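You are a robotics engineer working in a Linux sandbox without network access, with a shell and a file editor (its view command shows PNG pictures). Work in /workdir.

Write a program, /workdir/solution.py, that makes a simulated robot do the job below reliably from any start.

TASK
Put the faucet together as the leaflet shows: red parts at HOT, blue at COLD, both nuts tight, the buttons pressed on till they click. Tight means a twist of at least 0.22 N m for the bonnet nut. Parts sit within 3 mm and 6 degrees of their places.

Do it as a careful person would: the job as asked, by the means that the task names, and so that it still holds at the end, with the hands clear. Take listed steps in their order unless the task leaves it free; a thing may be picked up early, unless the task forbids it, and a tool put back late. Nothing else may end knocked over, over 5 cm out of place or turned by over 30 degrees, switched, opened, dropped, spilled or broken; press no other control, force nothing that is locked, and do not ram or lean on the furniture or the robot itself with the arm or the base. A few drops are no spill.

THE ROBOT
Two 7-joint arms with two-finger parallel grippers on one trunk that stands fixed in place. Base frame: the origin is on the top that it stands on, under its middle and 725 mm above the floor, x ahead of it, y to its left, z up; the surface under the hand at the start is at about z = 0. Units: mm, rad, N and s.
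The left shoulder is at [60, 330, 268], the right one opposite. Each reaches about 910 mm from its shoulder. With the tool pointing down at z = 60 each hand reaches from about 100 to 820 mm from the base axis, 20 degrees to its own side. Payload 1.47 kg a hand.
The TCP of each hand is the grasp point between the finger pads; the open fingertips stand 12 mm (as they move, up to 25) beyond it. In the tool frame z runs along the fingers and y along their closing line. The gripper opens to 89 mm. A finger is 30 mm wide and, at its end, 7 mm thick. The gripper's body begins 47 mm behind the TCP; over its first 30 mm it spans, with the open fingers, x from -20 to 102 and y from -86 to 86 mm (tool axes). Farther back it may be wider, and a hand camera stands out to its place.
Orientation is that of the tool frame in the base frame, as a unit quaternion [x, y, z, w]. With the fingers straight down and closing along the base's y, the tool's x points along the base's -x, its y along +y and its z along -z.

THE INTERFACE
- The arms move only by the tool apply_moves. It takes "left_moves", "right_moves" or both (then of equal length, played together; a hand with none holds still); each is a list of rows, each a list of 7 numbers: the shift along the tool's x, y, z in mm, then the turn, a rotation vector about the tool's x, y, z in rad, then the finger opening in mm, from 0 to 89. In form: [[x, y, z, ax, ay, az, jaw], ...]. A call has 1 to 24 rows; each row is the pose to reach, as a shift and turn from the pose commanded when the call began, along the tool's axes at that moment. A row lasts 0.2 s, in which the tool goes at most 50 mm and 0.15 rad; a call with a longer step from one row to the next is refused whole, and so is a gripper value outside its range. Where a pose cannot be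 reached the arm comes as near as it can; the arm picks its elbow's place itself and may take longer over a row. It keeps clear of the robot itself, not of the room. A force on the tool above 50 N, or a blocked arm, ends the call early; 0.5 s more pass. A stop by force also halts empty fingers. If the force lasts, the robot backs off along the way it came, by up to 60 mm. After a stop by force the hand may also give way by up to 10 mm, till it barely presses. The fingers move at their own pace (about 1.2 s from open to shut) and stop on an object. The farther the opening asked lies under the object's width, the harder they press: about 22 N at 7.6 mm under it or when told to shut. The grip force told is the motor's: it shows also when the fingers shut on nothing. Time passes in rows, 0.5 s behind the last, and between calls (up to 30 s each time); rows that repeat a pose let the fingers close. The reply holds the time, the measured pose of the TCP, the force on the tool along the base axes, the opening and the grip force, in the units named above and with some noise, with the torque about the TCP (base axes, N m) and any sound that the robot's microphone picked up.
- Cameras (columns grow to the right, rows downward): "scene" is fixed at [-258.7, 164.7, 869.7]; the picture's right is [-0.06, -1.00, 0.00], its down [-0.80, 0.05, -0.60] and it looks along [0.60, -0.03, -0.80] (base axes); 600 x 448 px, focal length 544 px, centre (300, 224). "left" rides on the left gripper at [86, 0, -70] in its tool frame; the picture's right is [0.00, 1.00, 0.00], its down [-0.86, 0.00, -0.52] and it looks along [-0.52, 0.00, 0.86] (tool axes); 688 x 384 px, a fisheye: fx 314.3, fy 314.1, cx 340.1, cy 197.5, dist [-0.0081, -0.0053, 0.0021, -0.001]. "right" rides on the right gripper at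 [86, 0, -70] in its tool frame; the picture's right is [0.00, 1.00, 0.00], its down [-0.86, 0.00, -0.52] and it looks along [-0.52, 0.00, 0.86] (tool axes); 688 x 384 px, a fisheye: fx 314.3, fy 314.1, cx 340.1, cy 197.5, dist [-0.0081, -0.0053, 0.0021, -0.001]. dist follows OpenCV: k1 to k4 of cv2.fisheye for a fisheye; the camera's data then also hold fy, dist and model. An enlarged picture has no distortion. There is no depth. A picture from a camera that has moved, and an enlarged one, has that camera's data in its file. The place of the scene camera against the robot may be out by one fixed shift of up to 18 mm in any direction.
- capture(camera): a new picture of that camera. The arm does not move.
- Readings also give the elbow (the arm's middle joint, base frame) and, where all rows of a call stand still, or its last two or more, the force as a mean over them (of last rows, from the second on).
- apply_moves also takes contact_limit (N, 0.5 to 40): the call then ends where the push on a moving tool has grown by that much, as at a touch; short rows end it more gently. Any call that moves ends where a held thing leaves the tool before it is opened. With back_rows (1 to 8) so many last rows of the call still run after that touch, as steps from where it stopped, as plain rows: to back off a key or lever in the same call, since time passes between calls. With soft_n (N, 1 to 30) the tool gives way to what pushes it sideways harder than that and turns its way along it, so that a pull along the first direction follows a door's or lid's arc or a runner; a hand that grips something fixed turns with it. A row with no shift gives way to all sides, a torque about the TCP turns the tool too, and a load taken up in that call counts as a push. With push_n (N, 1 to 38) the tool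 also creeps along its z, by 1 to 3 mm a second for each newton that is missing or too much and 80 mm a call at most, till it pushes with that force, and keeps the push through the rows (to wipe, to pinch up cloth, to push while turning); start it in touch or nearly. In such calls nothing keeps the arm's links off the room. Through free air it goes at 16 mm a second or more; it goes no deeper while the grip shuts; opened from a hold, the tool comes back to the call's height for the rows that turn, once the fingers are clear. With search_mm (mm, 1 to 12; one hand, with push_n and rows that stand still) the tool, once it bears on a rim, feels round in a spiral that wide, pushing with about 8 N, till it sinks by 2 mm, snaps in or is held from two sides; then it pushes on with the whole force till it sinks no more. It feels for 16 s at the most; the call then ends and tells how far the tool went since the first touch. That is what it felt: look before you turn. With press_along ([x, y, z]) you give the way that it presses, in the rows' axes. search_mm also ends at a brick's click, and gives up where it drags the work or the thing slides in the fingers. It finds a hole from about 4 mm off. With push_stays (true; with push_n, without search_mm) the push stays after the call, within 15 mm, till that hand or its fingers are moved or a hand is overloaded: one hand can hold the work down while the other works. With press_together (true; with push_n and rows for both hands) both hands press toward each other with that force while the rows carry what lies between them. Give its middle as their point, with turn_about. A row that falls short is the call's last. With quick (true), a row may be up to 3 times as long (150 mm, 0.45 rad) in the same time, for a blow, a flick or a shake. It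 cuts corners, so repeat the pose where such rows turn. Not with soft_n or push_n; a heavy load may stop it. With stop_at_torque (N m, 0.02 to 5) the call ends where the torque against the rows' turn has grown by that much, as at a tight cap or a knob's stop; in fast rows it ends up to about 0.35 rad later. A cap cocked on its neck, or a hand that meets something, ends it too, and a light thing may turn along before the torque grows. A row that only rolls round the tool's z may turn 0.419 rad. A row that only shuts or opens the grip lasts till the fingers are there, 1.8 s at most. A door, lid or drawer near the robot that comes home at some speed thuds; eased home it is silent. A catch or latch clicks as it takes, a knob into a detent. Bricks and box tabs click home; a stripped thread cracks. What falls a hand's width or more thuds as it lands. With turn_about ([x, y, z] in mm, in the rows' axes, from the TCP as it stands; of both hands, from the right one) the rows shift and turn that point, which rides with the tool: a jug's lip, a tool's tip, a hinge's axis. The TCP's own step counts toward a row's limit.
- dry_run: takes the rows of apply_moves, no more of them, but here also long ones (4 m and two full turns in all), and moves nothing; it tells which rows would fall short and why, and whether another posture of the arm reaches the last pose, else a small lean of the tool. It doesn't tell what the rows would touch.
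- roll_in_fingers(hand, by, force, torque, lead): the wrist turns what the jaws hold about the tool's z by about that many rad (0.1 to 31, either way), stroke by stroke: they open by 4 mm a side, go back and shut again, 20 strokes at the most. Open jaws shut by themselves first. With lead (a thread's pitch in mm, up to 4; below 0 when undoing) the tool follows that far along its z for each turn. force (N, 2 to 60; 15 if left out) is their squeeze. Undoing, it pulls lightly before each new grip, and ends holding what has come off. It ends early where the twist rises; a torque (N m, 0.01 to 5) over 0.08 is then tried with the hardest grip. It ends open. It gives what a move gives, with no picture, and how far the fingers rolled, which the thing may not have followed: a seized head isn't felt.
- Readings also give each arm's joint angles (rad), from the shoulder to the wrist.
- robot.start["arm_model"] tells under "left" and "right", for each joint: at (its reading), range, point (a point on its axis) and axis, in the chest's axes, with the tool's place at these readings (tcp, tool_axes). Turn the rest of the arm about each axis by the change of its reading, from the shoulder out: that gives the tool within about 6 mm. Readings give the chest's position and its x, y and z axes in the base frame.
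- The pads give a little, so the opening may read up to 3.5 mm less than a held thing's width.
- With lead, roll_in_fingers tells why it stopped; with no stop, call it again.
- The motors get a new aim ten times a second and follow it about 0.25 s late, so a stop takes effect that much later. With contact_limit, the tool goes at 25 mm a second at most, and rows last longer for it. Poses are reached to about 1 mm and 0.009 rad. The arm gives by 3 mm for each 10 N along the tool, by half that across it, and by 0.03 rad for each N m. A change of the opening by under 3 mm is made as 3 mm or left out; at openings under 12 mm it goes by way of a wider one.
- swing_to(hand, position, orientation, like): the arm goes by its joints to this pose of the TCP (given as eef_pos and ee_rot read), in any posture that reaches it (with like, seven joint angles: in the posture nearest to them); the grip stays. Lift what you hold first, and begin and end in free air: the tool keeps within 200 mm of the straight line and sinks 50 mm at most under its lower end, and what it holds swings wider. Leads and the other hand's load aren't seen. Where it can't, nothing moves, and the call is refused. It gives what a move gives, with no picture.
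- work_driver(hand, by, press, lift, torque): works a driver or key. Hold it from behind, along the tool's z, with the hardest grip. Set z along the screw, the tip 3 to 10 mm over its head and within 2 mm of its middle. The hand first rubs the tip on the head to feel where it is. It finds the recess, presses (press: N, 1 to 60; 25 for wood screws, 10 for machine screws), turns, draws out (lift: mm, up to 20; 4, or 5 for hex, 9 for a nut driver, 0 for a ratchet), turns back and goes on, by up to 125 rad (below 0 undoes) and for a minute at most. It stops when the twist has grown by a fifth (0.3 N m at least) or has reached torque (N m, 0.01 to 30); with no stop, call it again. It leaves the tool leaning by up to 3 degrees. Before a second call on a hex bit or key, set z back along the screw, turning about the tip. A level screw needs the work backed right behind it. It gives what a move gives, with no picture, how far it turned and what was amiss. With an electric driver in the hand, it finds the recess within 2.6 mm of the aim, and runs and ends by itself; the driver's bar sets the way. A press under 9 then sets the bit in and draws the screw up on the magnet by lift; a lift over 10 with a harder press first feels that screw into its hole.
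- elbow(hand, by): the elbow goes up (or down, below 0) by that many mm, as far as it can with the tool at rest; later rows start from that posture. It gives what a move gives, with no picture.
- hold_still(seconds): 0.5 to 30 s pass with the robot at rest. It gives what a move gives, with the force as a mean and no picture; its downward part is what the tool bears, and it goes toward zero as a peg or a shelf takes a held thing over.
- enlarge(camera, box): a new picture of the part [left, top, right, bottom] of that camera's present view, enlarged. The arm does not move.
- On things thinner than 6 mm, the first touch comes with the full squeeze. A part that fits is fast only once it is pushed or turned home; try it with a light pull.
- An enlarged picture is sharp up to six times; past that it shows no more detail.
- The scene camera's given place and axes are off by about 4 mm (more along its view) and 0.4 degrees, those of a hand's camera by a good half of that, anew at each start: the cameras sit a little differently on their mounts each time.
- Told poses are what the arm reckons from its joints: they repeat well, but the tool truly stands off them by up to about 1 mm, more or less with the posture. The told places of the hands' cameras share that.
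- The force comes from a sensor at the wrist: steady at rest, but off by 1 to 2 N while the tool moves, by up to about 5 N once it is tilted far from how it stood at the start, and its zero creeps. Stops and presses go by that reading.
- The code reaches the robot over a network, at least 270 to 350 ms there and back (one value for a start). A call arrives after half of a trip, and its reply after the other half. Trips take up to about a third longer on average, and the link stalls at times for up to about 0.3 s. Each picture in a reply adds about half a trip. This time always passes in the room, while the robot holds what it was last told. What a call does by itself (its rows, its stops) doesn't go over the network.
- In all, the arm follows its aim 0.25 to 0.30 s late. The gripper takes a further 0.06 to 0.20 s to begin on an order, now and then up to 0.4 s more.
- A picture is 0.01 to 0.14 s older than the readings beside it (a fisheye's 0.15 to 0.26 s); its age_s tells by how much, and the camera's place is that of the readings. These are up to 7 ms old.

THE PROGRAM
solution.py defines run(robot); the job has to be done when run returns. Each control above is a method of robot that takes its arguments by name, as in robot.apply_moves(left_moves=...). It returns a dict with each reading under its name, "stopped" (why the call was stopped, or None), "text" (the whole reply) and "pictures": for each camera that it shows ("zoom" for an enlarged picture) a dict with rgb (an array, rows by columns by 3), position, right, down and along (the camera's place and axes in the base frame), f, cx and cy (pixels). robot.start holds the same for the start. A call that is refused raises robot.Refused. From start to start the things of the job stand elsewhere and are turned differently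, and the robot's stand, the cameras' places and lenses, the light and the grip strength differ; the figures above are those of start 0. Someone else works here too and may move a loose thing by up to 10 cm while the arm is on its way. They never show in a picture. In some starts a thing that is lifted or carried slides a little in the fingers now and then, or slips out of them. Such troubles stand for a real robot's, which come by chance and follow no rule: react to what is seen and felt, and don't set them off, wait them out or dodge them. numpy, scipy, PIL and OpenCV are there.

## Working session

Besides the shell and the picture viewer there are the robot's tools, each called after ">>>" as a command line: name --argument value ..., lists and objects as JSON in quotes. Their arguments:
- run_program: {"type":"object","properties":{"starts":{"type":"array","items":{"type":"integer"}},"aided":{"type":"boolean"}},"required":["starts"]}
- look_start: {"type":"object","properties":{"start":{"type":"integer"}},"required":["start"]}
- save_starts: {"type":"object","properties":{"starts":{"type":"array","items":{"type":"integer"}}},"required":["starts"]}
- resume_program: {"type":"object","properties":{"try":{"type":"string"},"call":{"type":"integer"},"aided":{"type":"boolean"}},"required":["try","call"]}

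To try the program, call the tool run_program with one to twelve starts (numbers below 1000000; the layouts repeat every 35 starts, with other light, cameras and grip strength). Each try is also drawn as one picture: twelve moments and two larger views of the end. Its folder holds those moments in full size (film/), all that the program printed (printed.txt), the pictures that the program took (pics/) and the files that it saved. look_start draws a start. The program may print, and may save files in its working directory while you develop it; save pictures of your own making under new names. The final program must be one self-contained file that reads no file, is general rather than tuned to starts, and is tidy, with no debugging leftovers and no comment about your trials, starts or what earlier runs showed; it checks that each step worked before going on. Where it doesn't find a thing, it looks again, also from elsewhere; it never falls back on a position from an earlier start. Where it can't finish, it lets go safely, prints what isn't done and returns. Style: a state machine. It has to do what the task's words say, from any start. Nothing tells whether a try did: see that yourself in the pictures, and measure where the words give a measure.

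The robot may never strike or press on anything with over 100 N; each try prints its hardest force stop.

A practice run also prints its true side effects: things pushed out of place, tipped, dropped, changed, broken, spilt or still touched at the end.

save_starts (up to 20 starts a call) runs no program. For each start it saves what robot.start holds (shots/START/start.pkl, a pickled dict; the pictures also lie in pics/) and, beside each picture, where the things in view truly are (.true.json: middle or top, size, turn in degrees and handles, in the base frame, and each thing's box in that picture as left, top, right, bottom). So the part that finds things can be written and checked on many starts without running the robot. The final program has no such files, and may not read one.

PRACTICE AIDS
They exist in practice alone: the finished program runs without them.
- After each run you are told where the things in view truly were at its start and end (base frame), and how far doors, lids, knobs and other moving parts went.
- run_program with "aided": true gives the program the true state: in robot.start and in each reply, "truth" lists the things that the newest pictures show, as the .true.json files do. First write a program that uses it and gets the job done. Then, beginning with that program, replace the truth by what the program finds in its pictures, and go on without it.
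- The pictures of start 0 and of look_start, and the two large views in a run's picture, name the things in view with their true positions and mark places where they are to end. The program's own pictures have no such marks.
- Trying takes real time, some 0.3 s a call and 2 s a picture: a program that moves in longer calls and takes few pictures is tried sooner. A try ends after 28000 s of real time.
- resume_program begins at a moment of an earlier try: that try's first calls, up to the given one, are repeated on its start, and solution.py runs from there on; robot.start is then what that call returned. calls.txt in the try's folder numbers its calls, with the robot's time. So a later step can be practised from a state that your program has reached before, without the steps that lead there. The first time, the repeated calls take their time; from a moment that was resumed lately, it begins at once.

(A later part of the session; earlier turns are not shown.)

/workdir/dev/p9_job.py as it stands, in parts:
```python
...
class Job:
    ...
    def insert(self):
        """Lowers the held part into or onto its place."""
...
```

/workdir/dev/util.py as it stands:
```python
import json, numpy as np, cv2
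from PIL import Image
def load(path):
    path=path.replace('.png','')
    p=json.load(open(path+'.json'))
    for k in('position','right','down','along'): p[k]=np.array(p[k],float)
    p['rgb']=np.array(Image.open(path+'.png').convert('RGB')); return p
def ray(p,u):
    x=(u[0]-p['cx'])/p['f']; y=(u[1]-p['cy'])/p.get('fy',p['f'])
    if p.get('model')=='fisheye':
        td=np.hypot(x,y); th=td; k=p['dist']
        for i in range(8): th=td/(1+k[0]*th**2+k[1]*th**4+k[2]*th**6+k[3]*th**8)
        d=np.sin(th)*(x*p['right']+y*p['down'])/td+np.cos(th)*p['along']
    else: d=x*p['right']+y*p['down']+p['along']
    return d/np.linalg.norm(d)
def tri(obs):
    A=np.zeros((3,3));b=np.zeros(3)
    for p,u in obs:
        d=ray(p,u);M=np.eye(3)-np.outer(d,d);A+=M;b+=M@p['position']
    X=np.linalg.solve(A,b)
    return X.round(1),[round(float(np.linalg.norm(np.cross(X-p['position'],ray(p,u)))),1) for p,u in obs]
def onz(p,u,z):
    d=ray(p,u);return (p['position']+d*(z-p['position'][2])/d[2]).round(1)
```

```bash
cd /workdir/dev; cat p8_plan.py; cat t_plan.py devlog.py build.py ed.py
```

```text
# --------------------------------------------------------------------------
# Moving the arms through the room
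# --------------------------------------------------------------------------

CRUISE, HOVER = 180.0, 188.0


def lowest(tool, width):
    """The height of the hand's lowest point; the body counts as lower than it is."""
    return min(tool.world(np.vstack(finger_pieces(width)))[:, 2].min(), tool.world(HAND_BODY)[:, 2].min() - 5)


def fits(arm, room, tool, width, gap):
    """The arm's clearance with the tool at a pose, or None if it is under the gap or the pose is out of reach."""
    if room.distances(tool.world(hand_points(round(width)))).min() < gap:
        return None
    joints = arm.posture(tool)
    clearance = None if joints is None else arm.clearance(room, joints, width)
    return clearance if clearance is not None and clearance >= gap else None


def waypoints(arm, goal):
    """Poses in free air through which a way to the goal may lead."""
    shoulder, poses, twists = arm.chain.shoulder, [], []
    for end in (arm.tool, goal):
        outward, reach = bearing(end.origin - shoulder), apart(end.origin, shoulder)
        twists.append(wrap(yaw_of(end.axes) - outward))
        poses += [Pose(at_height(shoulder + radius * heading(outward), z), end.axes)
                  for radius in {reach, np.clip(reach, 300, 600)} for z in (240, 310, 430) if z > end.origin[2] + 15]
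    return poses + [Pose(at_height(shoulder + radius * heading(outward), z), pointing_down(outward + np.mean(twists)))
                    for outward in arm.sign * np.radians(np.arange(-100, 81, 30))
                    for radius, z in ((280, 300), (280, 460), (420, 460), (540, 300))]


class Roadmap:
    """Postures between an arm's present one (the first) and a goal (the last), with the swings that join them."""

    def __init__(self, arm, room, goal):
        self.arm, self.room, self.load = arm, room, arm.load()
        nodes = [(pose, arm.posture(pose)) for pose in waypoints(arm, goal)]
        self.nodes = [(arm.tool, arm.joints), *(node for node in nodes if node[1] is not None), (goal, arm.posture(goal))]
        self.ends = [(pose, joints, arm.clearance(room, joints, arm.width, self.load))
                     for pose, joints in (self.nodes[0], self.nodes[-1])]
        self.barred = set()

    def length(self, a, b):
        return np.abs((self.nodes[a][1] - self.nodes[b][1]) * [1, 1, 1, 1, 0.6, 0.6, 0.3]).max()

    def clear(self, a, b, gap):
        """Whether a swing keeps the gap and stays high, except where it sets out or arrives."""
        arm, count = self.arm, 2 + int(self.length(a, b) / 0.05)
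        for joints in np.linspace(self.nodes[a][1], self.nodes[b][1], count)[1:]:
            tool = arm.links(joints)[1]
            low = lowest(tool, arm.width) if self.load is None else tool.world(self.load)[:, 2].min()
            if low < CRUISE and min(apart(tool.origin, pose.origin) for pose, _, _ in self.ends) > 110:
                return False
            slack = min(start - 2 + 60 * np.abs(joints - posture)[:6].max() for _, posture, start in self.ends)
            if arm.clearance(self.room, joints, arm.width, self.load) < min(gap, slack):
                return False
        return True

    def route(self, first, gap):
        """The numbers of the nodes on the shortest clear way to the goal, or None."""
        last, reached, queue = len(self.nodes) - 1, set(), [(0.0, 0.0, [first])]
        while queue:
            _, cost, path = heapq.heappop(queue)
            if path[-1] in reached or len(path) > 1 and not self.clear(*path[-2:], gap):
                continue
            if path[-1] == last:
                return path
            reached.add(path[-1])
            for node in set(range(1, last + 1)) - reached:
                if (path[-1], node) not in self.barred:
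                    total = cost + 0.6 + self.length(path[-1], node)
                    heapq.heappush(queue, (total + (node != last) * (0.6 + self.length(node, last)), total, path + [node]))
        return None


class Mover:
    """Takes one arm at a time about the bench and keeps the other out of its way."""

    def __init__(self, robot, arms, bench):
        self.robot, self.arms, self.bench = robot, arms, bench

    def other(self, arm):
        return self.arms[arm is self.arms[0]]

    def room(self, without=None, extra=()):
        loose = [solid for part in self.bench.loose if part is not without for solid in part.solids(3)]
        return Room([*self.bench.solids(), *(arm.foot() for arm in self.arms), *loose, *extra])

    def swing_along(self, arm, goal):
        """Tells whether the arm found a way to the goal."""
        other = self.other(arm)
        if arm.posture(goal) is None:
            return False
        roadmap, at = Roadmap(arm, self.room(extra=other.solids(other.joints)), goal), 0
        while len(roadmap.barred) < 3:
            path = roadmap.route(at, 20) or roadmap.route(at, 6)
            if path is None:
                break
            for node in path[1:]:
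                try:
                    arm.swing(*roadmap.nodes[node])
                except self.robot.Refused:
                    roadmap.barred.add((at, node))
                    break
                at = node
            else:
                return True
        return False

    def parking_places(self, arm, busy):
        """Places at which an arm can wait, those that leave the most room to the busy solids first."""
        room, rival, options = self.room(), Room(busy), []
        for yaw in arm.sign * np.radians([70, 50, 30, 10, -10, -25, 100]):
            place = Pose(at_height(arm.chain.shoulder + 300 * heading(yaw), 420), pointing_down(yaw))
            gap = fits(arm, room, place, 89, 0)
            if gap is not None:
                options.append((min(gap, 60) + min(arm.clearance(rival, arm.posture(place), 89), 100), place))
        return [place for _, place in sorted(options, key=lambda option: -round(option[0]))]

    def park(self, arm, places):
        """Takes the arm to the first of the places that it can get to, and strikes out those it tried."""
        while places:
            if self.swing_along(arm, places.pop(0)):
                arm.parked = True
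                return

    def travel(self, arm, goal):
        other, joints = self.other(arm), arm.posture(goal)
        if joints is None:
            raise Setback(f"the place is out of the {arm.name} arm's reach")
        busy = arm.solids(joints)
        places = self.parking_places(other, busy)
        if not other.parked or other.clearance(Room(busy), other.joints, 89) < 40:
            self.park(other, places)
        for _ in range(3):
            if self.swing_along(arm, goal):
                return
            self.park(other, places)
        raise Setback(f"there is no clear way for the {arm.name} arm")

    def rise(self, arm, height):
        """Lifts the hand straight up till it and its load are at the height, or as far as there is room."""
        low = arm.aim.world(arm.load())[:, 2].min() if arm.held else lowest(arm.aim, arm.width)
        room = self.room()
        gap = min(2.0, arm.clearance(room, arm.joints, arm.width) - 2)
        for share in (1.0, 0.7, 0.4) if height > low + 3 else ():
            goal = arm.aim.moved(share * (height - low) * UP)
            if all(fits(arm, room, pose, arm.width, gap) is not None for pose in arm.way(goal)):
                arm.go(goal, step=25)
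                return

    def vantage(self, place, preferred):
        """An arm and a pose of its tool from which its camera has a wide view of the place, or None."""
        room, options = self.room(), []
        for arm in self.arms:
            outward = bearing(place - arm.chain.shoulder)
            for yaw, lean, distance in itertools.product(outward + around(8), (0.0, 0.3, 0.55), (340, 430)):
                axes = pointing_down(yaw, LOOK_DOWN + lean)
                origin = place - distance * axes @ arm.mount.axes[:, 2] - axes @ arm.mount.origin
                cost = 3 * lean + distance / 200 + 0.1 * abs(wrap(yaw - outward)) + 0.3 * (arm is not preferred)
                options.append((cost + self.trespass(arm, origin) / 20, arm, Pose(origin, axes)))
        options.sort(key=lambda option: option[0])
        return next(((arm, tool) for _, arm, tool in options if fits(arm, room, tool, 89, 30) is not None), None)

    def trespass(self, arm, point):
        """A cost for working close to the other arm's shoulder."""
        return 0.25 * max(0.0, 280 - apart(point, self.other(arm).chain.shoulder))


# --------------------------------------------------------------------------
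# Choosing grips
# --------------------------------------------------------------------------

LOOK_DOWN = math.radians(31.2)
BITE, PLAY = 15.0, 11.0


def lie_of(part):
    """The yaw to which a part's grips refer."""
    return bearing(part.pose.axes[:, 0 if part.level_axis() else 2])


class Grasp:
    """A way to take a part: the hand's yaw against the part, its pitch and its shift across the pads."""

    def __init__(self, arm, part, yaw, pitch, shift):
        self.arm, self.part, self.yaw, self.pitch, self.shift = arm, part, yaw, pitch, shift
        axes = pointing_down(lie_of(part) + yaw, pitch)
        self.width = float(np.ptp(part.pose.world(part.kind.gripped) @ axes[:, 1]))
        self.opening = max(self.width + PLAY, 22.0)
        tips = part.pose.world(part.kind.grip * UP) + BITE * axes[:, 2] + shift * axes[:, 0]
        floor = part.pose.origin[2] + part.kind.floor if part.upright() else part.level + 2
        lift = max(0.0, floor - tips[2] + 15 * abs(axes[2, 0]))
        self.tool = Pose(tips - max(tip_depth(self.width), tip_depth(self.opening)) * axes[:, 2] + lift * UP, axes)
        self.hover = self.gap = None

    def renewed(self):
        """The like grip on the part as it is now known to lie."""
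        yaw = yaw_of(self.tool.axes) - lie_of(self.part)
        if not self.part.level_axis() or self.part.kind.shape.period:
            yaw -= wrap(yaw, QUARTER if self.part.level_axis() else math.pi)
        return Grasp(self.arm, self.part, yaw, self.pitch, self.shift)

    def direct(self):
        """Whether the part can go to its place in this grip."""
        return self.part.kind is ROD or self.part.upright() and self.pitch == 0 and self.shift == 0

    def in_hand(self, tool):
        """The part's pose in the tool's frame once the pads have squared it."""
        pose = tool.inverse().carrying(self.part.pose)
        point, axis = pose.world(self.part.kind.grip * UP), pose.axes[:, 2]
        if abs(axis[1]) < 0.3:
            pose = pose.turned(np.cross(axis, unit(axis * [1, 0, 1])), point)
        if self.part.kind is not HANDLE and not self.part.lettered:
            pose = pose.turned(wrap(bearing(pose.axes[1]), QUARTER) * pose.axes[:, 2], point)
        return pose.moved([0, -point[1], 0])

    def approach(self, room, least):
        """Finds a straight way in from free air that keeps at least that gap; tells whether there is one."""
        self.hover, self.gap = None, fits(self.arm, room, self.tool, self.opening, least)
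        if self.gap is None or lowest(self.tool, self.width) < self.part.level * (self.part.level <= BOARD_TOP) + 1.5:
            return False
        start, self.gap = self.gap, least
        for lean in dict.fromkeys((self.pitch / 2, self.pitch, 0.0, self.pitch + 0.35, self.pitch - 0.35)):
            back, gap = -pointing_down(yaw_of(self.tool.axes), lean)[:, 2], start
            for distance in range(22, 200, 22):
                pose = self.tool.moved(distance * back)
                gap = min(gap, fits(self.arm, room, pose, self.opening, self.gap) or -np.inf)
                if gap <= self.gap:
                    break
                if distance > 150 or distance > 60 and room.distances(pose.world(hand_points(round(self.opening)))).min() > 20:
                    self.hover, self.gap = pose, gap
                    break
            if self.hover is not None and (self.gap > min(start - 1, 6) or self.part.level > 0):
                break
        return self.hover is not None


def grasps(arm, part):
    yaws = around(2 if not part.level_axis() else 4 if part.kind.shape.period else 24)
    if part.level > BOARD_TOP or part.looks is not part.kind.shape:
        slants = [(0, 0)]
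    elif part.upright():
        slants = [*itertools.product((0, 8, -8, 15, -15, 30, -30), (0, 7, -7)), (45, 0), (60, 0)]
    else:
        slants = [(pitch, 0) for pitch in range(-35, 70, 5)]
    return [Grasp(arm, part, yaw, math.radians(pitch), shift) for yaw in yaws for pitch, shift in slants]


def righted(part, closing):
    """The part's axes when turned about the closing line as far toward upright as one grip allows."""
    axes, tilt = part.pose.axes, part.pose.tilt()
    if tilt > 2.4:
        return [turn(side * QUARTER * closing) @ axes for side in (1, -1)]
    return [turn(unit(np.cross(axes[:, 2], UP) + 1e-9) * tilt) @ axes]


class Planner:
    """Finds grips that lead on to the part's place, or to a spot on the table where it can be gripped anew."""

    def __init__(self, mover):
        self.mover, self.bench = mover, mover.bench

    def best_grasp(self, parts, step, busy_arm, least, extra=()):
        """The handiest grip on one of the parts; without a step, one for moving it aside."""
        options = []
        for part, arm in itertools.product(parts, self.mover.arms):
            room, place = self.mover.room(part, extra), part.pose.origin
            base = 3 * (arm is not busy_arm) + 40 * (not part.upright()) + self.mover.trespass(arm, place)
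            base += 0.01 * abs(apart(place, arm.chain.shoulder) - 430)
            for grasp in grasps(arm, part):
                cost = base + 30 * (not grasp.direct()) + 12 * abs(grasp.pitch) + 0.3 * abs(grasp.shift)
                cost += 1.5 * abs(wrap(yaw_of(grasp.tool.axes) - bearing(place - arm.chain.shoulder)))
                cost += sum(20 + 30 * (np.linalg.norm(rotvec(failed.tool.axes.T @ grasp.tool.axes)) < 0.4)
                            for failed in (step.shunned if step else ())
                            if failed.arm is arm and apart(failed.tool.origin, place) < 50)
                options.append((cost, grasp, room))
        best, lowest_cost = None, np.inf
        for cost, grasp, room in sorted(options, key=lambda option: option[0]):
            if cost < lowest_cost and grasp.approach(room, least):
                cost += 40 * math.exp(-grasp.gap / 5)
                if cost < lowest_cost and self.leads_on(grasp, step):
                    best, lowest_cost = grasp, cost
        note("grasp", best and (best.arm.name, str(best.part), best.tool.origin, np.degrees([yaw_of(best.tool.axes), best.pitch]), best.shift, round(float(best.gap), 1)))  #dev
        return best

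    def leads_on(self, grasp, step):
        hold = grasp.arm, grasp.part, grasp.in_hand(grasp.tool), grasp.width
        return (self.placing(*hold, step) if step and grasp.direct() else self.resting_place(*hold)) is not None

    def placing(self, arm, part, in_hand, width, step):
        """The part's pose at its place that suits the arm best, or None."""
        kind, room, options = part.kind, self.mover.room(part), []
        for turned in (0.0, math.pi)[:1 + (part.paint == "red")] if part.lettered else kind.spins:
            goal = Pose(step.place(arm.faucet, kind.rest), spin(arm.faucet.yaw + turned))
            tool = goal.carrying(in_hand.inverse())
            gap = fits(arm, room, tool, width + PLAY, 0.5)
            if gap is not None and fits(arm, room, tool.moved((HOVER - kind.rest) * UP), width, 10) is not None:
                wrist = abs(wrap(yaw_of(tool.axes) - bearing(tool.origin - arm.chain.shoulder)))
                options.append((8 * math.exp(-gap / 5) + (2 if kind is NUT else 0.5) * wrist, goal))
        return min(options, key=lambda option: option[0])[1] if options else None

    def resting_place(self, arm, part, in_hand, width):
        """The tool's pose that sets the part down on bare table, as near upright as it can, or None."""
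        room, places = self.mover.room(part), None
        for axes in righted(part, part.pose.axes @ in_hand.axes[1]):
            tool = part.kind.shape.resting(axes, np.zeros(3)).carrying(in_hand.inverse())
            short = max(0.0, 1.5 - lowest(tool, width))
            if short > 7:
                continue
            places = places or self.bench.free_places(room, arm.chain.shoulder, part.middle())
            for place, change in itertools.product(places, sorted(wrap(around(8)), key=abs)):
                facing = bearing(place - arm.chain.shoulder) - yaw_of(tool.axes)
                turned = tool.turned((facing + change) * UP, np.zeros(3)).moved(place + short * UP)
                if all(fits(arm, room, turned.moved(z * UP), width + PLAY, 12) is not None for z in (0, 60)):
                    return turned
        return None

    def hemmed_in(self, steps):
        """A loose part that the hand could hardly get at once the steps before its own are done, or None."""
        faucet = self.bench.faucet
        for part in self.bench.loose:
            before = list(itertools.takewhile(lambda step, part=part: not step.takes(part), steps))
            if not part.has_room and 0 < len(before) < len(steps) and apart(part.pose.origin, faucet.origin) < 190:
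                part.has_room = True
                solids = [solid for step in before for solid in step.result(faucet).solids(0.5)]
                if self.best_grasp([part], None, None, 5.0, solids) is None:
                    return part
        return None


from lib import *
import time
class Refused(Exception): pass
class Mock:
    Refused=Refused
    def __init__(s,k):
        s.start=pickle.load(open(f'/workdir/shots/{k}/start.pkl','rb')); s.start.pop('truth',None); s.st={k:v for k,v in s.start.items() if k.startswith(('left_','right_'))}; s.t=0; s.swings=0; s.job=None; s.bad=[]
    def rep(s,**k): return dict(s.st,time_s=s.t,stopped=None,text='',**k) if 'stopped' not in k else dict(s.st,time_s=s.t,**k)
    def put(s,h,p,R,q): s.st[h+'_eef_pos']=np.array(p); s.st[h+'_ee_rot']=Rotation.from_matrix(R).as_quat(); s.st[h+'_joint angles']=q
    def swing_to(s,hand,position,orientation,like):
        s.t+=1.2+1.0*np.abs(np.array(like)-s.st[hand+'_joint angles']).max(); s.swings+=1; s.put(hand,position,Rotation.from_quat(orientation).as_matrix(),np.array(like)); return s.rep()
    def apply_moves(s,left_moves=None,right_moves=None,**o):
        h='left' if left_moves else 'right'; rows=np.array(left_moves or right_moves); arm=s.job.arms[h=='right']
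        d=np.diff(np.vstack([np.zeros(7),rows]),axis=0); assert np.linalg.norm(d[:,:3],axis=1).max()<=50 and np.linalg.norm(d[:,3:6],axis=1).max()<=.15 and len(rows)<=24
        g=arm.aim.carrying(Pose(rows[-1,:3],turn(rows[-1,3:6]))); stop=None
        if 'contact_limit' in o and arm.held and apart(g.carrying(arm.in_hand).origin,s.job.step.place(arm.faucet,0))<3 and len(rows)>5: g=g.moved(5*UP); stop='touch'
        q=arm.chain.posture(g.origin,g.axes,arm.joints)
        if q is None: s.bad.append(('unreach',g.origin)); q=arm.joints
        s.put(h,g.origin,g.axes,q); s.t+=.8+.2*len(rows)
        j=rows[-1,6]; s.st[h+'_width']=j if j else s.job.grasp.width
        return s.rep(stopped=stop,text='')
    def roll_in_fingers(s,hand,**k): s.st[hand+'_width']=58; s.t+=90; return s.rep(stopped='twist',text='fingers rolled: 19')
NAMES={'cartridge':CARTRIDGE,'nut':NUT,'handle':HANDLE,'button':BUTTON,'rod':ROD}
class J(Job):
    def survey(s):
        looks=[Colours(v) for v in survey_views(s.k)]
        for arm in s.arms:
            axes=pointing_down(math.pi,LOOK_DOWN); st=Pose([330,arm.sign*170,540]-axes@arm.mount.origin,axes); arm.swing(st,arm.posture(st))
        F,hot=find_faucet(looks); Lf=find_leaflet(looks,F); B=find_block(looks,near(F.origin,600)&~near(F.world([25,0,0]),120))
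        s.bench=Bench(F,Lf,B,looks); sides=((hot,'HOT'),(-hot,'COLD')); s.mover=Mover(s.robot,s.arms,s.bench); s.planner=Planner(s.mover)
        s.steps=[Step(kind,*side) for kind in KINDS[:-1] for side in sides]+[Step(ROD,0,'the middle')]; s.bench.note_rod()
        for t in truth(s.k):
            n=t['name'].split(); kind=NAMES.get(n[-1])
            if kind and kind is not ROD:
                ax=spin(math.radians(t['yaw'])) if not t['tilt'] else spin(math.radians(-55))@turn([0,math.radians(t['tilt']),0])
                p=Part(kind,n[0] if n[0] in('red','blue') else None,kind.shape.resting(ax,at_height(t['centre'],0))); p.lettered=kind is BUTTON; s.bench.loose.append(p)
        return s.sight_seats
    def seats_by(s,arm):
        F=s.bench.faucet; out=bearing(F.origin-arm.chain.shoulder)
        for yaw,h in ((135,230),(45,190),(-45,230),(-135,190)):
            tool=Pose(F.world([0,0,h]),pointing_down(out+arm.sign*math.radians(yaw)))
            if fits(arm,s.mover.room(),tool,89,15) is None: print('   calib pose bad',arm.name,yaw)
            else: s.mover.travel(arm,tool)
        return np.zeros(6),F
    def sight_part(s,*a): pass
    def inspect(s,arm): arm.held.pose=arm.tool.carrying(arm.in_hand)
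    def excess(s): return 0
    def check(s):
        s.arm.held and s.arm.let_go(); s.mover.rise(s.arm,HOVER); s.bench.placed.append(s.part); s.steps.pop(0); return s.choose
    def search(s): return s.finish
    def pick(s):
        g=s.grasp; s.out.append('%s%s%s(%.0f)'%(g.arm.name[0].upper(),g.part.kind.name[0],'' if g.direct() else ' p%.0f s%.0f'%(math.degrees(g.pitch),g.shift),g.gap)); return Job.pick(s)
def go(k,edit=None):
    t=time.time(); r=Mock(k); j=J(r); j.k=k; j.out=[]; r.job=j; st=j.survey
    while st:
        try: st=st()
        except Setback as e: st=functools.partial(j.recover,e)
        if edit and j.bench: edit(j); edit=None
    print(k,' '.join(j.out),'sim %.0f swings %d cpu %.0f'%(r.t,r.swings,time.time()-t),r.bad or '')
if __name__=='__main__':
    for k in map(int,sys.argv[1:]): go(k)
import pickle, os, time
np.set_printoptions(precision=2, suppress=True, linewidth=220)
_LOG = {"file": None, "t": 0.0, "zooms": [], "job": None, "n": 0}
def note(*a):
    if _LOG["file"] is None: _LOG["file"] = open(os.environ.get("DEVLOG", "log.txt"), "w")
    f = lambda x: "%.2f" % x if isinstance(x, (float, np.floating)) else str(x)
    _LOG["file"].write("%6.1f " % _LOG["t"] + " ".join(map(f, a)) + "\n"); _LOG["file"].flush()
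def log_start(job): _LOG["job"] = job
def log_reply(arm, r):
    _LOG["t"] = r.get("time_s", _LOG["t"]); n = arm.name
    std = ("time_s", "left_", "right_", "chest", "stopped")
    extra = [l for l in r.get("text", "").split("\n") if l and not l.startswith(std)][:4]
    note("   ->", arm.tool.origin, "yaw %.1f" % math.degrees(yaw_of(arm.tool.axes)), "w", arm.width, "f", r[n + "_wrist_force"], "Tz", r[n + "_torque"][2], "q3", arm.joints[2], (r.get("stopped") or "")[:160], [e[:150] for e in extra] or "")
def log_zoom(arm, pic, point):
    _LOG["n"] += 1
    note("zoom", _LOG["n"], arm.name, np.asarray(point))
    _LOG["zooms"].append(dict(n=_LOG["n"], arm=arm.name, tool=(arm.tool.origin, arm.tool.axes), width=arm.width, err=arm.mount_error, point=np.asarray(point),
        held=arm.held and (arm.held.kind.name, arm.held.paint, arm.in_hand.origin, arm.in_hand.axes), position=np.array(pic["position"])))
    pickle.dump(_LOG["zooms"], open("zooms.pkl", "wb"))
def log_truth(arm, part, expected):
    if "truth" not in arm.robot.start: return
    mid = expected.world(part.kind.shape.middle)
    T = arm.robot.capture(camera=arm.name).get("truth", [])
    note("TRUTH expected", mid, "yaw %.1f" % math.degrees(bearing(expected.axes[:, 0])), [(t["name"], t["centre"], t["yaw"], t["tilt"]) for t in T if apart(t["centre"], mid) < 25])
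import glob,sys,re
src=''.join(open(f).read() for f in sorted(glob.glob('/workdir/dev/p[0-9]_*.py')))
if sys.argv[1:2]==['final']:
    src=''.join(l for l in src.splitlines(True) if not l.rstrip().endswith('#dev'))
    src=re.sub(r'\n{4,}','\n\n\n',src).rstrip()+'\n'
else:
    src+='\n\n'+open('/workdir/dev/devlog.py').read()
    for extra in sys.argv[2:]: src+='\n\n'+open(extra).read()
open('/workdir/solution.py','w').write(src); compile(src,'solution.py','exec'); print(len(src.splitlines()),'lines')
def edit(f,*pairs):
    s=open(f).read()
    for a,b in zip(pairs[::2],pairs[1::2]):
        assert s.count(a)==1,(f,a,s.count(a)); s=s.replace(a,b)
    open(f,'w').write(s)
def between(f,a,b,new):
    s=open(f).read(); assert s.count(a)==1,(a,s.count(a)); i=s.index(a); j=s.index(b,i+len(a)) if b else len(s)
    open(f,'w').write(s[:i]+new+s[j:])
```

```bash
cd /workdir/dev; cat p9_job.py lib.py
```

```text
# --------------------------------------------------------------------------
# Taking stock of the loose parts
# --------------------------------------------------------------------------

def locate(part, view, hidden, place, reach):
    """Sets a resting part's pose by an enlarged view; returns the match, or None if the part isn't there."""
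    rests = part.looks.rests[part.looks is ROD.shape and part.level <= BOARD_TOP:]
    match = fit_resting(part.looks, part.paint, view, hidden, at_height(place, part.level), rests, reach)
    note("locate", part, match)  #dev
    if not match.credible(part.looks):
        return None
    part.pose = match.pose
    if part.kind is BUTTON and part.level_axis():
        middle = part.middle()
        yaw = read_letter(view, middle + BUTTON.shape.middle, part.paint)
        part.lettered = yaw is not None
        axes = spin(yaw) if part.lettered else turn([0.0, math.pi, 0.0])
        part.pose = BUTTON.shape.resting(axes, at_height(middle, part.level))
    return match


def identify(bench, arm, wide, pixel, kinds):
    """The part that shows at a pixel of the wide view, or None."""
    places = bench.levels(wide, pixel)
    if not places:
        return None
    long = kinds[0][0] is ROD
    view, hidden = arm.zoom(places[0] + 10 * UP, 90 if long else 62)
    found = []
    for (kind, paint), place in itertools.product(kinds, places):
        part = Part(kind, paint, None, place[2])
        match = locate(part, view, hidden, place, 40 if long else 25)
        if match:
            found.append((match.score + 0.01 * kind.shape.size, part))
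    return max(found, key=lambda item: item[0])[1] if found else None


def take_stock(bench, arm, look, feet):
    """Adds the things in the arm's wide view to those that are known."""
    for pixel, kinds, area in bench.spot(look, feet):
        if bench.knows(look.view, pixel):
            continue
        part = identify(bench, arm, look.view, pixel, kinds) if area < 2400 else None
        if part is None and kinds[0][1] and area > 1000:
            bench.note_stranger(look.view, pixel)
            note("stranger", look.view.on_level(pixel, 40), area)  #dev
        elif part and all(apart(part.middle(), other.middle()) > 14 for other in bench.loose):
            bench.loose.append(part)
            note("found", part, part.middle(), round(math.degrees(part.pose.tilt())), round(area))  #dev


# --------------------------------------------------------------------------
# The job
# --------------------------------------------------------------------------

class Job:
    """Each state does its piece of the work and returns the next state; a Setback leads to recover."""

    STATIONS = ((330, 170, 540), (250, 170, 560), (430, 170, 560))
    PATIENCE = 14
    TORQUE = 0.34

    def __init__(self, robot):
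        self.robot = robot
        self.arms = [Arm(robot, "left", 1), Arm(robot, "right", -1)]
        self.bench = self.mover = self.planner = self.steps = None
        self.arm = self.part = self.grasp = self.hint = None
        self.attempts = 0

    @property
    def step(self):
        return self.steps[0]

    # ---- states that look

    def survey(self):
        """Finds the faucet, the leaflet, the block and the parts from above."""
        looks = [Colours(arm.view(arm.lens)) for arm in self.arms]
        for x, y, z in self.STATIONS:
            left, right = self.arms
            for arm in (right, left) if right.tool.origin[1] > -y and left.tool.origin[1] > y else (left, right):
                axes = pointing_down(math.pi, LOOK_DOWN)
                station = Pose([x, arm.sign * y, z] - axes @ arm.mount.origin, axes)
                arm.swing(station, arm.posture(station))
            looks += [Colours(arm.capture()) for arm in self.arms]
            faucet, hot = find_faucet(looks) or (None, None)
            leaflet = faucet and find_leaflet(looks, faucet)
            block = faucet and find_block(looks, near(faucet.origin, 600) & ~near(faucet.world([*BOARD_MIDDLE, 0]), 120))
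            if leaflet and block:
                break
        else:
            raise Setback("the faucet, its leaflet or the block isn't in sight")
        note("survey", faucet.origin, math.degrees(faucet.yaw), hot, block.origin, leaflet.origin)  #dev
        self.bench = Bench(faucet, leaflet, block, looks)
        self.mover = Mover(self.robot, self.arms, self.bench)
        self.planner = Planner(self.mover)
        sides = ((hot, "HOT"), (-hot, "COLD"))
        self.steps = [Step(kind, *side) for kind in KINDS[:-1] for side in sides] + [Step(ROD, 0, "the middle")]
        self.bench.note_rod()
        for arm, look in zip(self.arms, looks[-2:]):
            take_stock(self.bench, arm, look, [other.foot() for other in self.arms])
        return self.sight_seats

    def sight_seats(self):
        """Each arm finds the seats from several sides, and with them how its camera sits."""
        for arm in self.arms:
            if arm.faucet is None:
                self.arm = arm
                arm.mount_error, arm.faucet = self.seats_by(arm)
                self.bench.faucet = arm.faucet
        self.look_round(lambda: not self.bench.lacks(), self.bench.faucet.origin, 350, 6)
        return self.choose

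    def search(self):
        """Looks for the step's part, first where it was last."""
        bench = self.bench
        bench.unseen = bench.open_ground()
        hint = bench.faucet.origin if self.hint is None else self.hint
        if not self.look_round(lambda: any(map(self.step.takes, bench.loose)), hint, 200, 10):
            self.step.setbacks += 3
            raise Setback(f"the part for the {self.step} isn't in sight")
        return self.choose

    # ---- states that fetch a part

    def choose(self):
        """Picks out the next part and a grip on it."""
        if not self.steps or self.step.setbacks >= self.PATIENCE:
            return self.finish
        least = self.grasp_margin()
        hemmed = self.planner.hemmed_in(self.steps)
        self.grasp = hemmed and self.planner.best_grasp([hemmed], None, self.arm, least)
        if self.grasp:
            return self.pick
        parts = [part for part in self.bench.loose if self.step.takes(part)]
        if not parts:
            return self.search
        self.grasp = self.planner.best_grasp(parts, self.step, self.arm, least)
        if self.grasp is None:
            self.forget(parts[0])
            raise Setback(f"there is no way to grip the {parts[0]}")
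        return self.pick

    def pick(self):
        """Looks at the part from close by, grips it and lifts it."""
        grasp, step = self.grasp, self.step
        arm, part = self.arm, self.part = grasp.arm, grasp.part
        wanted = step if step.takes(part) else None
        arm.grip(grasp.opening)
        step.shunned.append(grasp)
        self.mover.travel(arm, grasp.hover)
        step.shunned.pop()
        self.sight_part(arm, part)
        grasp = self.grasp = grasp.renewed()
        if not grasp.approach(self.mover.room(part), self.grasp_margin() - 1) or not self.planner.leads_on(grasp, wanted):
            raise Setback(f"the {part} needs another grip")
        arm.grip(grasp.opening)
        way = arm.way(grasp.tool, 5, grasp.hover)
        reached = arm.follow(arm.way(way[1]) + way[2:] + [grasp.tool], contact_limit=6)
        self.forget(part)
        if not reached:
            step.shunned.append(grasp)
            arm.go(grasp.hover)
            raise Setback(f"the hand didn't get down to the {part}")
        tool = arm.tool
        arm.grip(0)
        if not -4.5 < arm.width - grasp.width < 4 and not (part.kind is CARTRIDGE and 5 < arm.width < 12):
            arm.grip(grasp.opening)
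            arm.go(grasp.hover)
            raise Setback(f"the fingers didn't close on the {part}")
        arm.held, arm.held_width, arm.in_hand, self.attempts = part, arm.width, grasp.in_hand(tool), 0
        if part.looks is not part.kind.shape:
            part.looks, self.bench.rod_in_sleeve = part.kind.shape, False
        arm.go(grasp.hover, step=15)
        self.mover.rise(arm, HOVER)
        return self.insert if wanted and grasp.direct() else self.set_down

    def set_down(self):
        """Puts the held part upright on a free spot, to be gripped anew."""
        arm, part = self.arm, self.part
        self.inspect(arm)
        tool = self.planner.resting_place(arm, part, arm.in_hand, arm.width)
        if tool is None:
            raise Setback(f"there is no place to set the {part} down")
        self.mover.travel(arm, tool.moved(60 * UP))
        arm.follow([tool.moved(z * UP) for z in (35, 20, 14, 11, 8, 6, 4, 2, 0, -1)], contact_limit=3)
        pose, part.level = arm.tool.carrying(arm.in_hand), 0.0
        part.pose = part.kind.shape.resting(pose.axes, at_height(pose.world(part.kind.shape.middle), 0))
        arm.let_go()
        arm.go(arm.aim.moved(70 * UP), step=20)
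        self.bench.loose.append(part)
        self.step.setbacks += 0.5
        return self.choose

    # ---- states that fit a part

    def insert(self):
        """Lowers the held part into or onto its place."""
        arm, kind = self.arm, self.step.kind
        self.attempts += 1
        self.line_up(arm)
        self.inspect(arm)
        tool = self.line_up(arm)
        entry = kind.entry - kind.rest
        heights = {*(entry + np.array([16, 12, 8, 5, 2.5, 0, -2, -4])), *np.arange(-5, 10, 2.0), *np.arange(9, entry, 3.5)}
        arm.go(tool.moved((entry + 20) * UP))
        arm.follow([tool.moved(z * UP) for z in sorted(heights, reverse=True)], contact_limit=4)
        note("excess", self.excess())  #dev
        arm.heard = ""
        if self.excess() > 1.5:
            arm.push(8, search_mm=4)
            note("excess after search", self.excess())  #dev
            if self.excess() < entry - 2:
                arm.go(Pose(arm.aim.origin, tool.axes), contact_limit=6)
        if self.excess() > {NUT: 3.0, BUTTON: 2.0}.get(kind, 10.0):
            raise Setback(f"the {self.step} doesn't go down")
        self.part.pose = Pose(self.step.place(arm.faucet, kind.home), tool.axes @ arm.in_hand.axes)
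        return {NUT: self.tighten, BUTTON: self.click}.get(kind, self.check)

    def tighten(self):
        """Runs the nut down its thread and twists it tight."""
        arm = self.arm
        arm.push(4, rows=2)
        centred = Pose(self.step.place(arm.faucet, NUT.rest + NUT.floor + tip_depth(arm.width)), pointing_down(yaw_of(arm.aim.axes)))
        if np.linalg.norm(centred.origin - arm.tool.origin) > 2 or arm.aim.tilt() < math.pi - 0.03:
            arm.let_go()
            arm.go(centred, step=3, contact_limit=6)
        top, turned = arm.tool.origin[2], 0.0
        for _ in range(3):
            rolled, tight = arm.screw(24, self.TORQUE)
            turned += rolled
            if tight:
                break
        note("turned", turned, tight, top - arm.tool.origin[2])  #dev
        if not tight:
            raise Setback(f"the {self.step} doesn't get tight")
        return self.check

    def click(self):
        """Presses the button on."""
        arm = self.arm
        for force in (9, 13):
            if "snap" not in arm.heard:
                arm.push(force, rows=4)
        note("heard", arm.heard)  #dev
        return self.check

    def check(self):
        """Lets go, looks at the part in its place and feels its height."""
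        arm, step, part = self.arm, self.step, self.part
        kind = step.kind
        if arm.held:
            arm.let_go()
        self.mover.rise(arm, kind.home + kind.shape.height + 45)
        view, hidden = arm.zoom(part.middle(), kind.shape.size + 14)
        log_truth(arm, part, part.pose)  #dev
        match = fit_placed(kind.shape, part.paint, view, hidden, part.pose)
        excess = self.feel_top(arm)
        note("check", part, match, match.pose.origin - part.pose.origin, np.degrees(rotvec(match.pose.axes @ part.pose.axes.T)), "felt", excess)  #dev
        if kind is BUTTON and excess is not None and abs(excess) < 5:
            for force in (12, 20):
                if "snap" not in arm.heard:
                    arm.push(force, rows=4)
        self.mover.rise(arm, HOVER)
        if excess is None or excess < -4:
            self.hint = part.middle()
            raise Setback(f"the {step} isn't there")
        if excess > 2:
            part.pose, part.level = part.pose.moved(excess * UP), kind.home + excess
            self.bench.loose.append(part)
            raise Setback(f"the {step} sits {excess:.1f} mm high")
        self.bench.placed.append(part)
        self.steps.pop(0)
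        self.hint = None
        return self.choose

    # ---- states for trouble and for the end

    def recover(self, setback):
        """Gets the hand into free air and takes the step up again."""
        print(f"Setback: {setback}.")
        if not self.steps:
            return self.finish
        self.step.setbacks += 1
        if self.step.setbacks >= self.PATIENCE:
            return self.finish
        arm = self.arm
        if isinstance(setback, Dropped):
            self.hint, arm.held = arm.tool.origin, None
        if arm and arm.held:
            self.mover.rise(arm, HOVER)
            return self.insert if 0 < self.attempts < 3 else self.set_down
        if arm:
            self.mover.rise(arm, 100)
        return self.choose if all(arm.faucet for arm in self.arms) else self.sight_seats

    def finish(self):
        """Takes the hands clear and tells what is left to do."""
        for arm in self.arms if self.bench else ():
            other = self.mover.other(arm)
            try:
                if not arm.parked:
                    self.mover.park(arm, self.mover.parking_places(arm, other.solids(other.joints)))
            except Setback as setback:
                print(f"The {arm.name} arm stays where it is: {setback}.")
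        if self.steps == []:
            print("The faucet is put together.")
        else:
            print("Not done:", ", ".join(map(str, self.steps or ["the whole faucet"])))

    # ---- pieces of the states

    def grasp_margin(self):
        return 1.5 if self.step.setbacks < 3 else -1.5

    def forget(self, part):
        self.bench.loose.remove(part)
        self.hint = part.middle()

    def seats_by(self, arm):
        """The error in the mount of the arm's camera, and the faucet's frame as that arm finds it."""
        faucet, room, sightings = self.bench.faucet, self.mover.room(), []
        outward = bearing(faucet.origin - arm.chain.shoulder)
        for yaw, height in ((135, 230), (45, 190), (-45, 230), (-135, 190), (-90, 230), (0, 190), (90, 230), (150, 190)):
            tool = Pose(faucet.world([0, 0, height]), pointing_down(outward + arm.sign * math.radians(yaw)))
            if fits(arm, room, tool, 89, 15) is None:
                continue
            self.mover.travel(arm, tool)
            picture = arm.enlarge(faucet.world([0, 0, SEAT_TOP]), 78)
            view = arm.view(picture)
            for side in (1, -1):
                bore = find_bore(view, faucet.world([0, side * SEAT_OFFSET, SEAT_TOP]), faucet.yaw)
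                if bore is not None:
                    sightings.append((picture, arm.tool.axes, side, view.project(bore)))
            found = len(sightings) >= 7 and calibrate(sightings, faucet)
            if found:
                return found
        raise Setback(f"the {arm.name} camera doesn't make out the seats")

    def look_round(self, content, hint, spread, looks):
        """Looks at unseen ground round the hint till content() holds."""
        bench = self.bench
        for _ in range(looks):
            place = None if content() else bench.next_sight(hint, spread)
            if place is None:
                break
            arm, tool = self.mover.vantage(place, self.arm) or (None, None)
            if arm:
                self.arm = arm
                self.mover.travel(arm, tool)
                arm.grip(89)
                look = Colours(arm.capture())
                block = bench.rod_in_sleeve and ROD in bench.lacks() and find_block([look], near(bench.block.origin, 150))
                if block:
                    bench.block = block
                    bench.note_rod()
                take_stock(bench, arm, look, [other.foot() for other in self.arms])
        return content()

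    def sight_part(self, arm, part):
        """Renews the pose of the part that the hand hovers over."""
        before = part.pose
        view, hidden = arm.zoom(part.middle(), part.kind.shape.size + 22)
        if not locate(part, view, hidden, part.middle(), 18):
            self.forget(part)
            raise Setback(f"the {part} is no longer where it was")
        if abs(part.pose.tilt() - before.tilt()) > 0.5:
            raise Setback(f"the {part} lies otherwise than it seemed")

    def inspect(self, arm):
        """Sees how the part sits in the fingers."""
        part, expected = arm.held, arm.tool.carrying(arm.in_hand)
        shape = part.kind.shape
        view, hidden = arm.zoom(expected.world(shape.middle), shape.size + 14)
        log_truth(arm, part, expected)  #dev
        match, _ = fit_held(shape, part.paint, view, hidden, arm.tool, arm.width, expected)
        part.pose = match.pose if match.support > 0.5 else expected
        yaw = read_letter(view, part.pose.world(shape.height * UP), part.paint) if part.lettered and part.upright() else None
        if yaw is not None:
            part.pose = part.pose.turned(wrap(yaw - lie_of(part), math.pi) * UP, part.pose.origin)
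        arm.in_hand = arm.tool.inverse().carrying(part.pose)

    def line_up(self, arm):
        """Brings the held part over its place; returns the tool's pose that puts it there."""
        goal = self.planner.placing(arm, arm.held, arm.in_hand, arm.width, self.step)
        if goal is None:
            self.attempts = 0
            raise Setback(f"the hand has no room at the {self.step}")
        tool = goal.carrying(arm.in_hand.inverse())
        hover = tool.moved((HOVER - self.step.kind.rest) * UP)
        if np.linalg.norm(hover.origin - arm.aim.origin) > 25 or np.linalg.norm(rotvec(hover.axes.T @ arm.aim.axes)) > 0.3:
            self.mover.travel(arm, hover)
        return tool

    def excess(self):
        """How far the held part is above the height at which it should come to rest."""
        return self.arm.tool.carrying(self.arm.in_hand).origin[2] - self.step.kind.rest

    def feel_top(self, arm):
        """How far the top of the step's part is above its due height, or None if the fingertips meet nothing."""
        kind = self.step.kind
        arm.grip(kind.straddle)
        height = kind.home + kind.shape.height + tip_depth(arm.width)
        tool = Pose(self.step.place(arm.faucet, height), pointing_down(yaw_of(arm.aim.axes)))
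        arm.go(tool.moved(42 * UP))
        met = not arm.follow([tool.moved(z * UP) for z in (*range(37, 9, -5), *range(8, -6, -2))], contact_limit=3)
        return arm.tool.origin[2] - height if met else None


def run(robot):
    job = Job(robot)
    log_start(job)  #dev
    state = job.survey
    while state:
        note("STATE", getattr(state, "__name__", ""), job.steps and job.step)  #dev
        try:
            state = state()
        except (Setback, robot.Refused) as setback:
            note("SETBACK", setback)  #dev
            state = functools.partial(job.recover, setback)
import glob,pickle,json,sys,os
from util import load
for _f in sorted(glob.glob('/workdir/dev/p[0-9]_*.py')): exec(compile(open(_f).read(),_f,'exec'))
from PIL import Image
os.environ.setdefault('DEVLOG','/tmp/devlog.txt'); exec(open('/workdir/dev/devlog.py').read())
np.set_printoptions(precision=2,suppress=True,linewidth=200)
def truth(k):
    T={}
    for c in ['scene','left','right']:
        for t in json.load(open(f'/workdir/shots/{k}/pics/000_{c}.true.json'))['things']: T[(t['name'],tuple(t['centre']))]=t
    return list(T.values())
def save(name,im): Image.fromarray(im).save('/workdir/pics/'+name+'.png')
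def tile(ims,cols):
    h=max(i.shape[0] for i in ims);w=max(i.shape[1] for i in ims)
    S=np.zeros((h*((len(ims)+cols-1)//cols),w*cols,3),np.uint8)
    for i,m in enumerate(ims):
        if m.ndim==2: m=np.dstack([m]*3)
        S[i//cols*h:i//cols*h+m.shape[0],i%cols*w:i%cols*w+m.shape[1]]=m
    return S
def survey_views(k):
    d=(glob.glob(f'/workdir/runs/006_start{k}')+glob.glob(f'/workdir/runs/007_start{k}'))[0]
    s=pickle.load(open(f'/workdir/shots/{k}/start.pkl','rb'))
    return [View(s['pictures'][c]) for c in('left','right')]+[View(load(sorted(glob.glob(d+f'/pics/*_{c}.png'))[-1])) for c in('left','right')]
def corrected(v,p):
    w=View.__new__(View); w.__dict__=dict(v.__dict__); p=np.array(p); w.position=v.position+v.axes@p[:3]; w.axes=v.axes@turn(p[3:6]); return w
def draw(v,im,P,col=(0,255,0),closed=True):
    cv2.polylines(im,[np.round(v.project(P)*16).astype(np.int32)],closed,col,1,cv2.LINE_AA,4)
CAL0=[2.08,-1.26,-0.66,0,np.radians(.09),0]; F0=Frame([376.08,48.54,0],np.radians(135.1))
CAL19=[-1.1989, 1.807, 2.8013, 0.0063, -0.0028, -0.001]; F19=Frame([375.3,49.74,0],2.3557)
def outl(im,lab,col=(0,255,0)):
    e=(lab!=np.roll(lab,1,0))|(lab!=np.roll(lab,1,1)); im=im.copy(); im[e]=col; return im
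def crop(im,u,h):
    x,y=int(u[0]),int(u[1]); p=cv2.copyMakeBorder(im,h,h,h,h,cv2.BORDER_CONSTANT); return p[y:y+2*h,x:x+2*h]
def gam(im,g=.7): return (255*(im/255.)**g).astype(np.uint8)

def show_fit(v,shape,pose,txt='',h=None,size=400,g=.7):
    im=gam(v.rgb,g).copy(); P,N=outline(shape,pose,v)
    for u in v.project(P): cv2.circle(im,(int(round(u[0]*16)),int(round(u[1]*16))),12,(0,255,0),-1,cv2.LINE_AA,4)
    c=pose.world(shape.middle); h=h or int(v.scale(c)*(shape.size+6))
    im=cv2.resize(crop(im,np.clip(v.project(c),0,v.size-1),h),(size,size),interpolation=cv2.INTER_AREA if 2*h>size else cv2.INTER_CUBIC)
    for i,t in enumerate(txt.split('\n')): cv2.putText(im,t,(3,13+14*i),0,.42,(255,255,0),1,cv2.LINE_AA)
    return im


def zooms(run):
    d='/workdir/runs/'+run; Z=pickle.load(open(d+'/zooms.pkl','rb')); fs=sorted(glob.glob(d+'/pics/*zoom*.png'))
    if len(Z)!=len(fs): print('zoom count differs',run,len(Z),len(fs))
    for z,f in zip(Z,fs):
        z['file']=f; z['tool']=Pose(*z['tool'])
    return Z[:len(fs)]
def zview(z):
    v=corrected_view(load(z['file']),z['tool'].axes,z['err'])
    a=Arm.__new__(Arm); a.width=z['width']; a.tool=z['tool']
    return v,a.fingers_in(v)
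```

```bash
cd /workdir/dev; export OMP_NUM_THREADS=1; cat > /tmp/prof.py <<'E'
import sys; sys.path.insert(0,'/workdir/dev')
import faulthandler; faulthandler.dump_traceback_later(50,exit=True)
from t_plan import *
import cProfile,pstats,signal
def h(*a): raise KeyboardInterrupt
signal.signal(signal.SIGALRM,h); signal.alarm(40)
p=cProfile.Profile()
try: p.runcall(go,int(sys.argv[1]))
except KeyboardInterrupt: pass
pstats.Stats(p).sort_stats('cumtime').print_stats(30)
E
timeout 80 python3 -u /tmp/prof.py 1 2>&1 | cut -c1-170 | head -70; grep -v '   ->' /tmp/devlog.txt | head -30
```

```text
   calib pose bad left 135
   calib pose bad left 45
   calib pose bad left -45
   calib pose bad left -135
   calib pose bad right 135
   calib pose bad right 45
   calib pose bad right -45
   calib pose bad right -135
         17798059 function calls (17797487 primitive calls) in 40.000 seconds

   Ordered by: cumulative time
   List reduced from 853 to 30 due to restriction <30>

   ncalls  tottime  percall  cumtime  percall filename:lineno(function)
        2    0.001    0.000   67.025   33.513 /workdir/dev/p9_job.py:126(choose)
      342    0.014    0.000   41.914    0.123 /workdir/dev/p8_plan.py:290(leads_on)
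        4    0.004    0.001   36.063    9.016 /workdir/dev/p8_plan.py:267(best_grasp)
    23617    0.083    0.000   33.195    0.001 /workdir/dev/p8_plan.py:13(fits)
      340    0.169    0.000   32.814    0.097 /workdir/dev/p8_plan.py:306(resting_place)
    44656    0.021    0.000   30.534    0.001 {built-in method builtins.all}
    43392    0.058    0.000   30.465    0.001 /workdir/dev/p8_plan.py:318(<genexpr>)
        2    0.000    0.000   23.374   11.687 /workdir/dev/p8_plan.py:322(hemmed_in)
    19658    0.022    0.000   16.415    0.001 /workdir/dev/p6_arm.py:100(posture)
    19667    1.892    0.000   16.396    0.001 /workdir/dev/p2_kin.py:24(posture)
    41717    6.215    0.000   14.360    0.000 /workdir/dev/p5_room.py:30(distances)
   108747    5.697    0.000   10.399    0.000 /workdir/dev/p2_kin.py:14(forward)
    17043    0.098    0.000    8.920    0.001 /workdir/dev/p6_arm.py:111(clearance)
    83434    7.072    0.000    7.072    0.000 /workdir/dev/p5_room.py:50(beyond)
   899334    5.057    0.000    5.057    0.000 {Rodrigues}
   807769    0.380    0.000    4.670    0.000 /workdir/dev/p1_geom.py:38(turn)
        1    0.001    0.001    3.590    3.590 /workdir/dev/t_plan.py:25(survey)
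      766    0.010    0.000    3.065    0.004 /workdir/dev/p8_plan.py:221(approach)
        3    0.000    0.000    2.978    0.993 /workdir/dev/p3_survey.py:77(find_placing)
        6    0.058    0.010    2.977    0.496 /workdir/dev/p3_survey.py:54(best_placing)
      564    2.869    0.005    2.869    0.005 {filter2D}
    17182    0.213    0.000    2.717    0.000 /workdir/dev/p6_arm.py:103(links)
        1    0.000    0.000    1.793    1.793 /workdir/dev/p3_survey.py:119(find_block)
   348089    1.513    0.000    1.513    0.000 {method 'reduce' of 'numpy.ufunc' objects}
      339    0.142    0.000    1.200    0.004 /workdir/dev/p7_bench.py:132(free_places)
   121267    0.061    0.000    1.183    0.000 {method 'min' of 'numpy.ndarray' objects}


   0.0 swing left [366.75 170.8  435.12] [180.   31.2]
   2.0 swing right [ 366.71 -169.93  434.99] [180.   31.2]
   3.9 grasp None
   3.9 grasp None
   3.9 grasp ('right', 'red cartridge', array([261., 140.,  70.]), array([116.,   0.]), 0, 3.1)
   3.9 move right [ 366.71 -169.93  434.99] 22.00 {}
   4.9 swing left [355.64 382.19 420.  ] [10.  0.]
   8.8 swing right [261. 140. 180.] [116.   0.]
  11.9 move right [261. 140.  70.] 22.00 {'contact_limit': 6}
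  17.1 move right [261. 140.  70.] 0 {}
  18.1 move right [261. 140. 180.] 0 {}
  20.5 move right [261. 140. 258.] 0 {}
  22.1 swing right [408.54  87.29 258.  ] [44.  0.]
  24.3 move right [408.54  87.29 170.2 ] 0 {}
  25.7 move right [408.54  87.29 121.2 ] 0 {'contact_limit': 4}
  30.5 excess 0
  30.5 move right [408.54  87.29 126.2 ] 22.00 {}
  31.5 move right [408.54  87.29 213.  ] 22.00 {}
```

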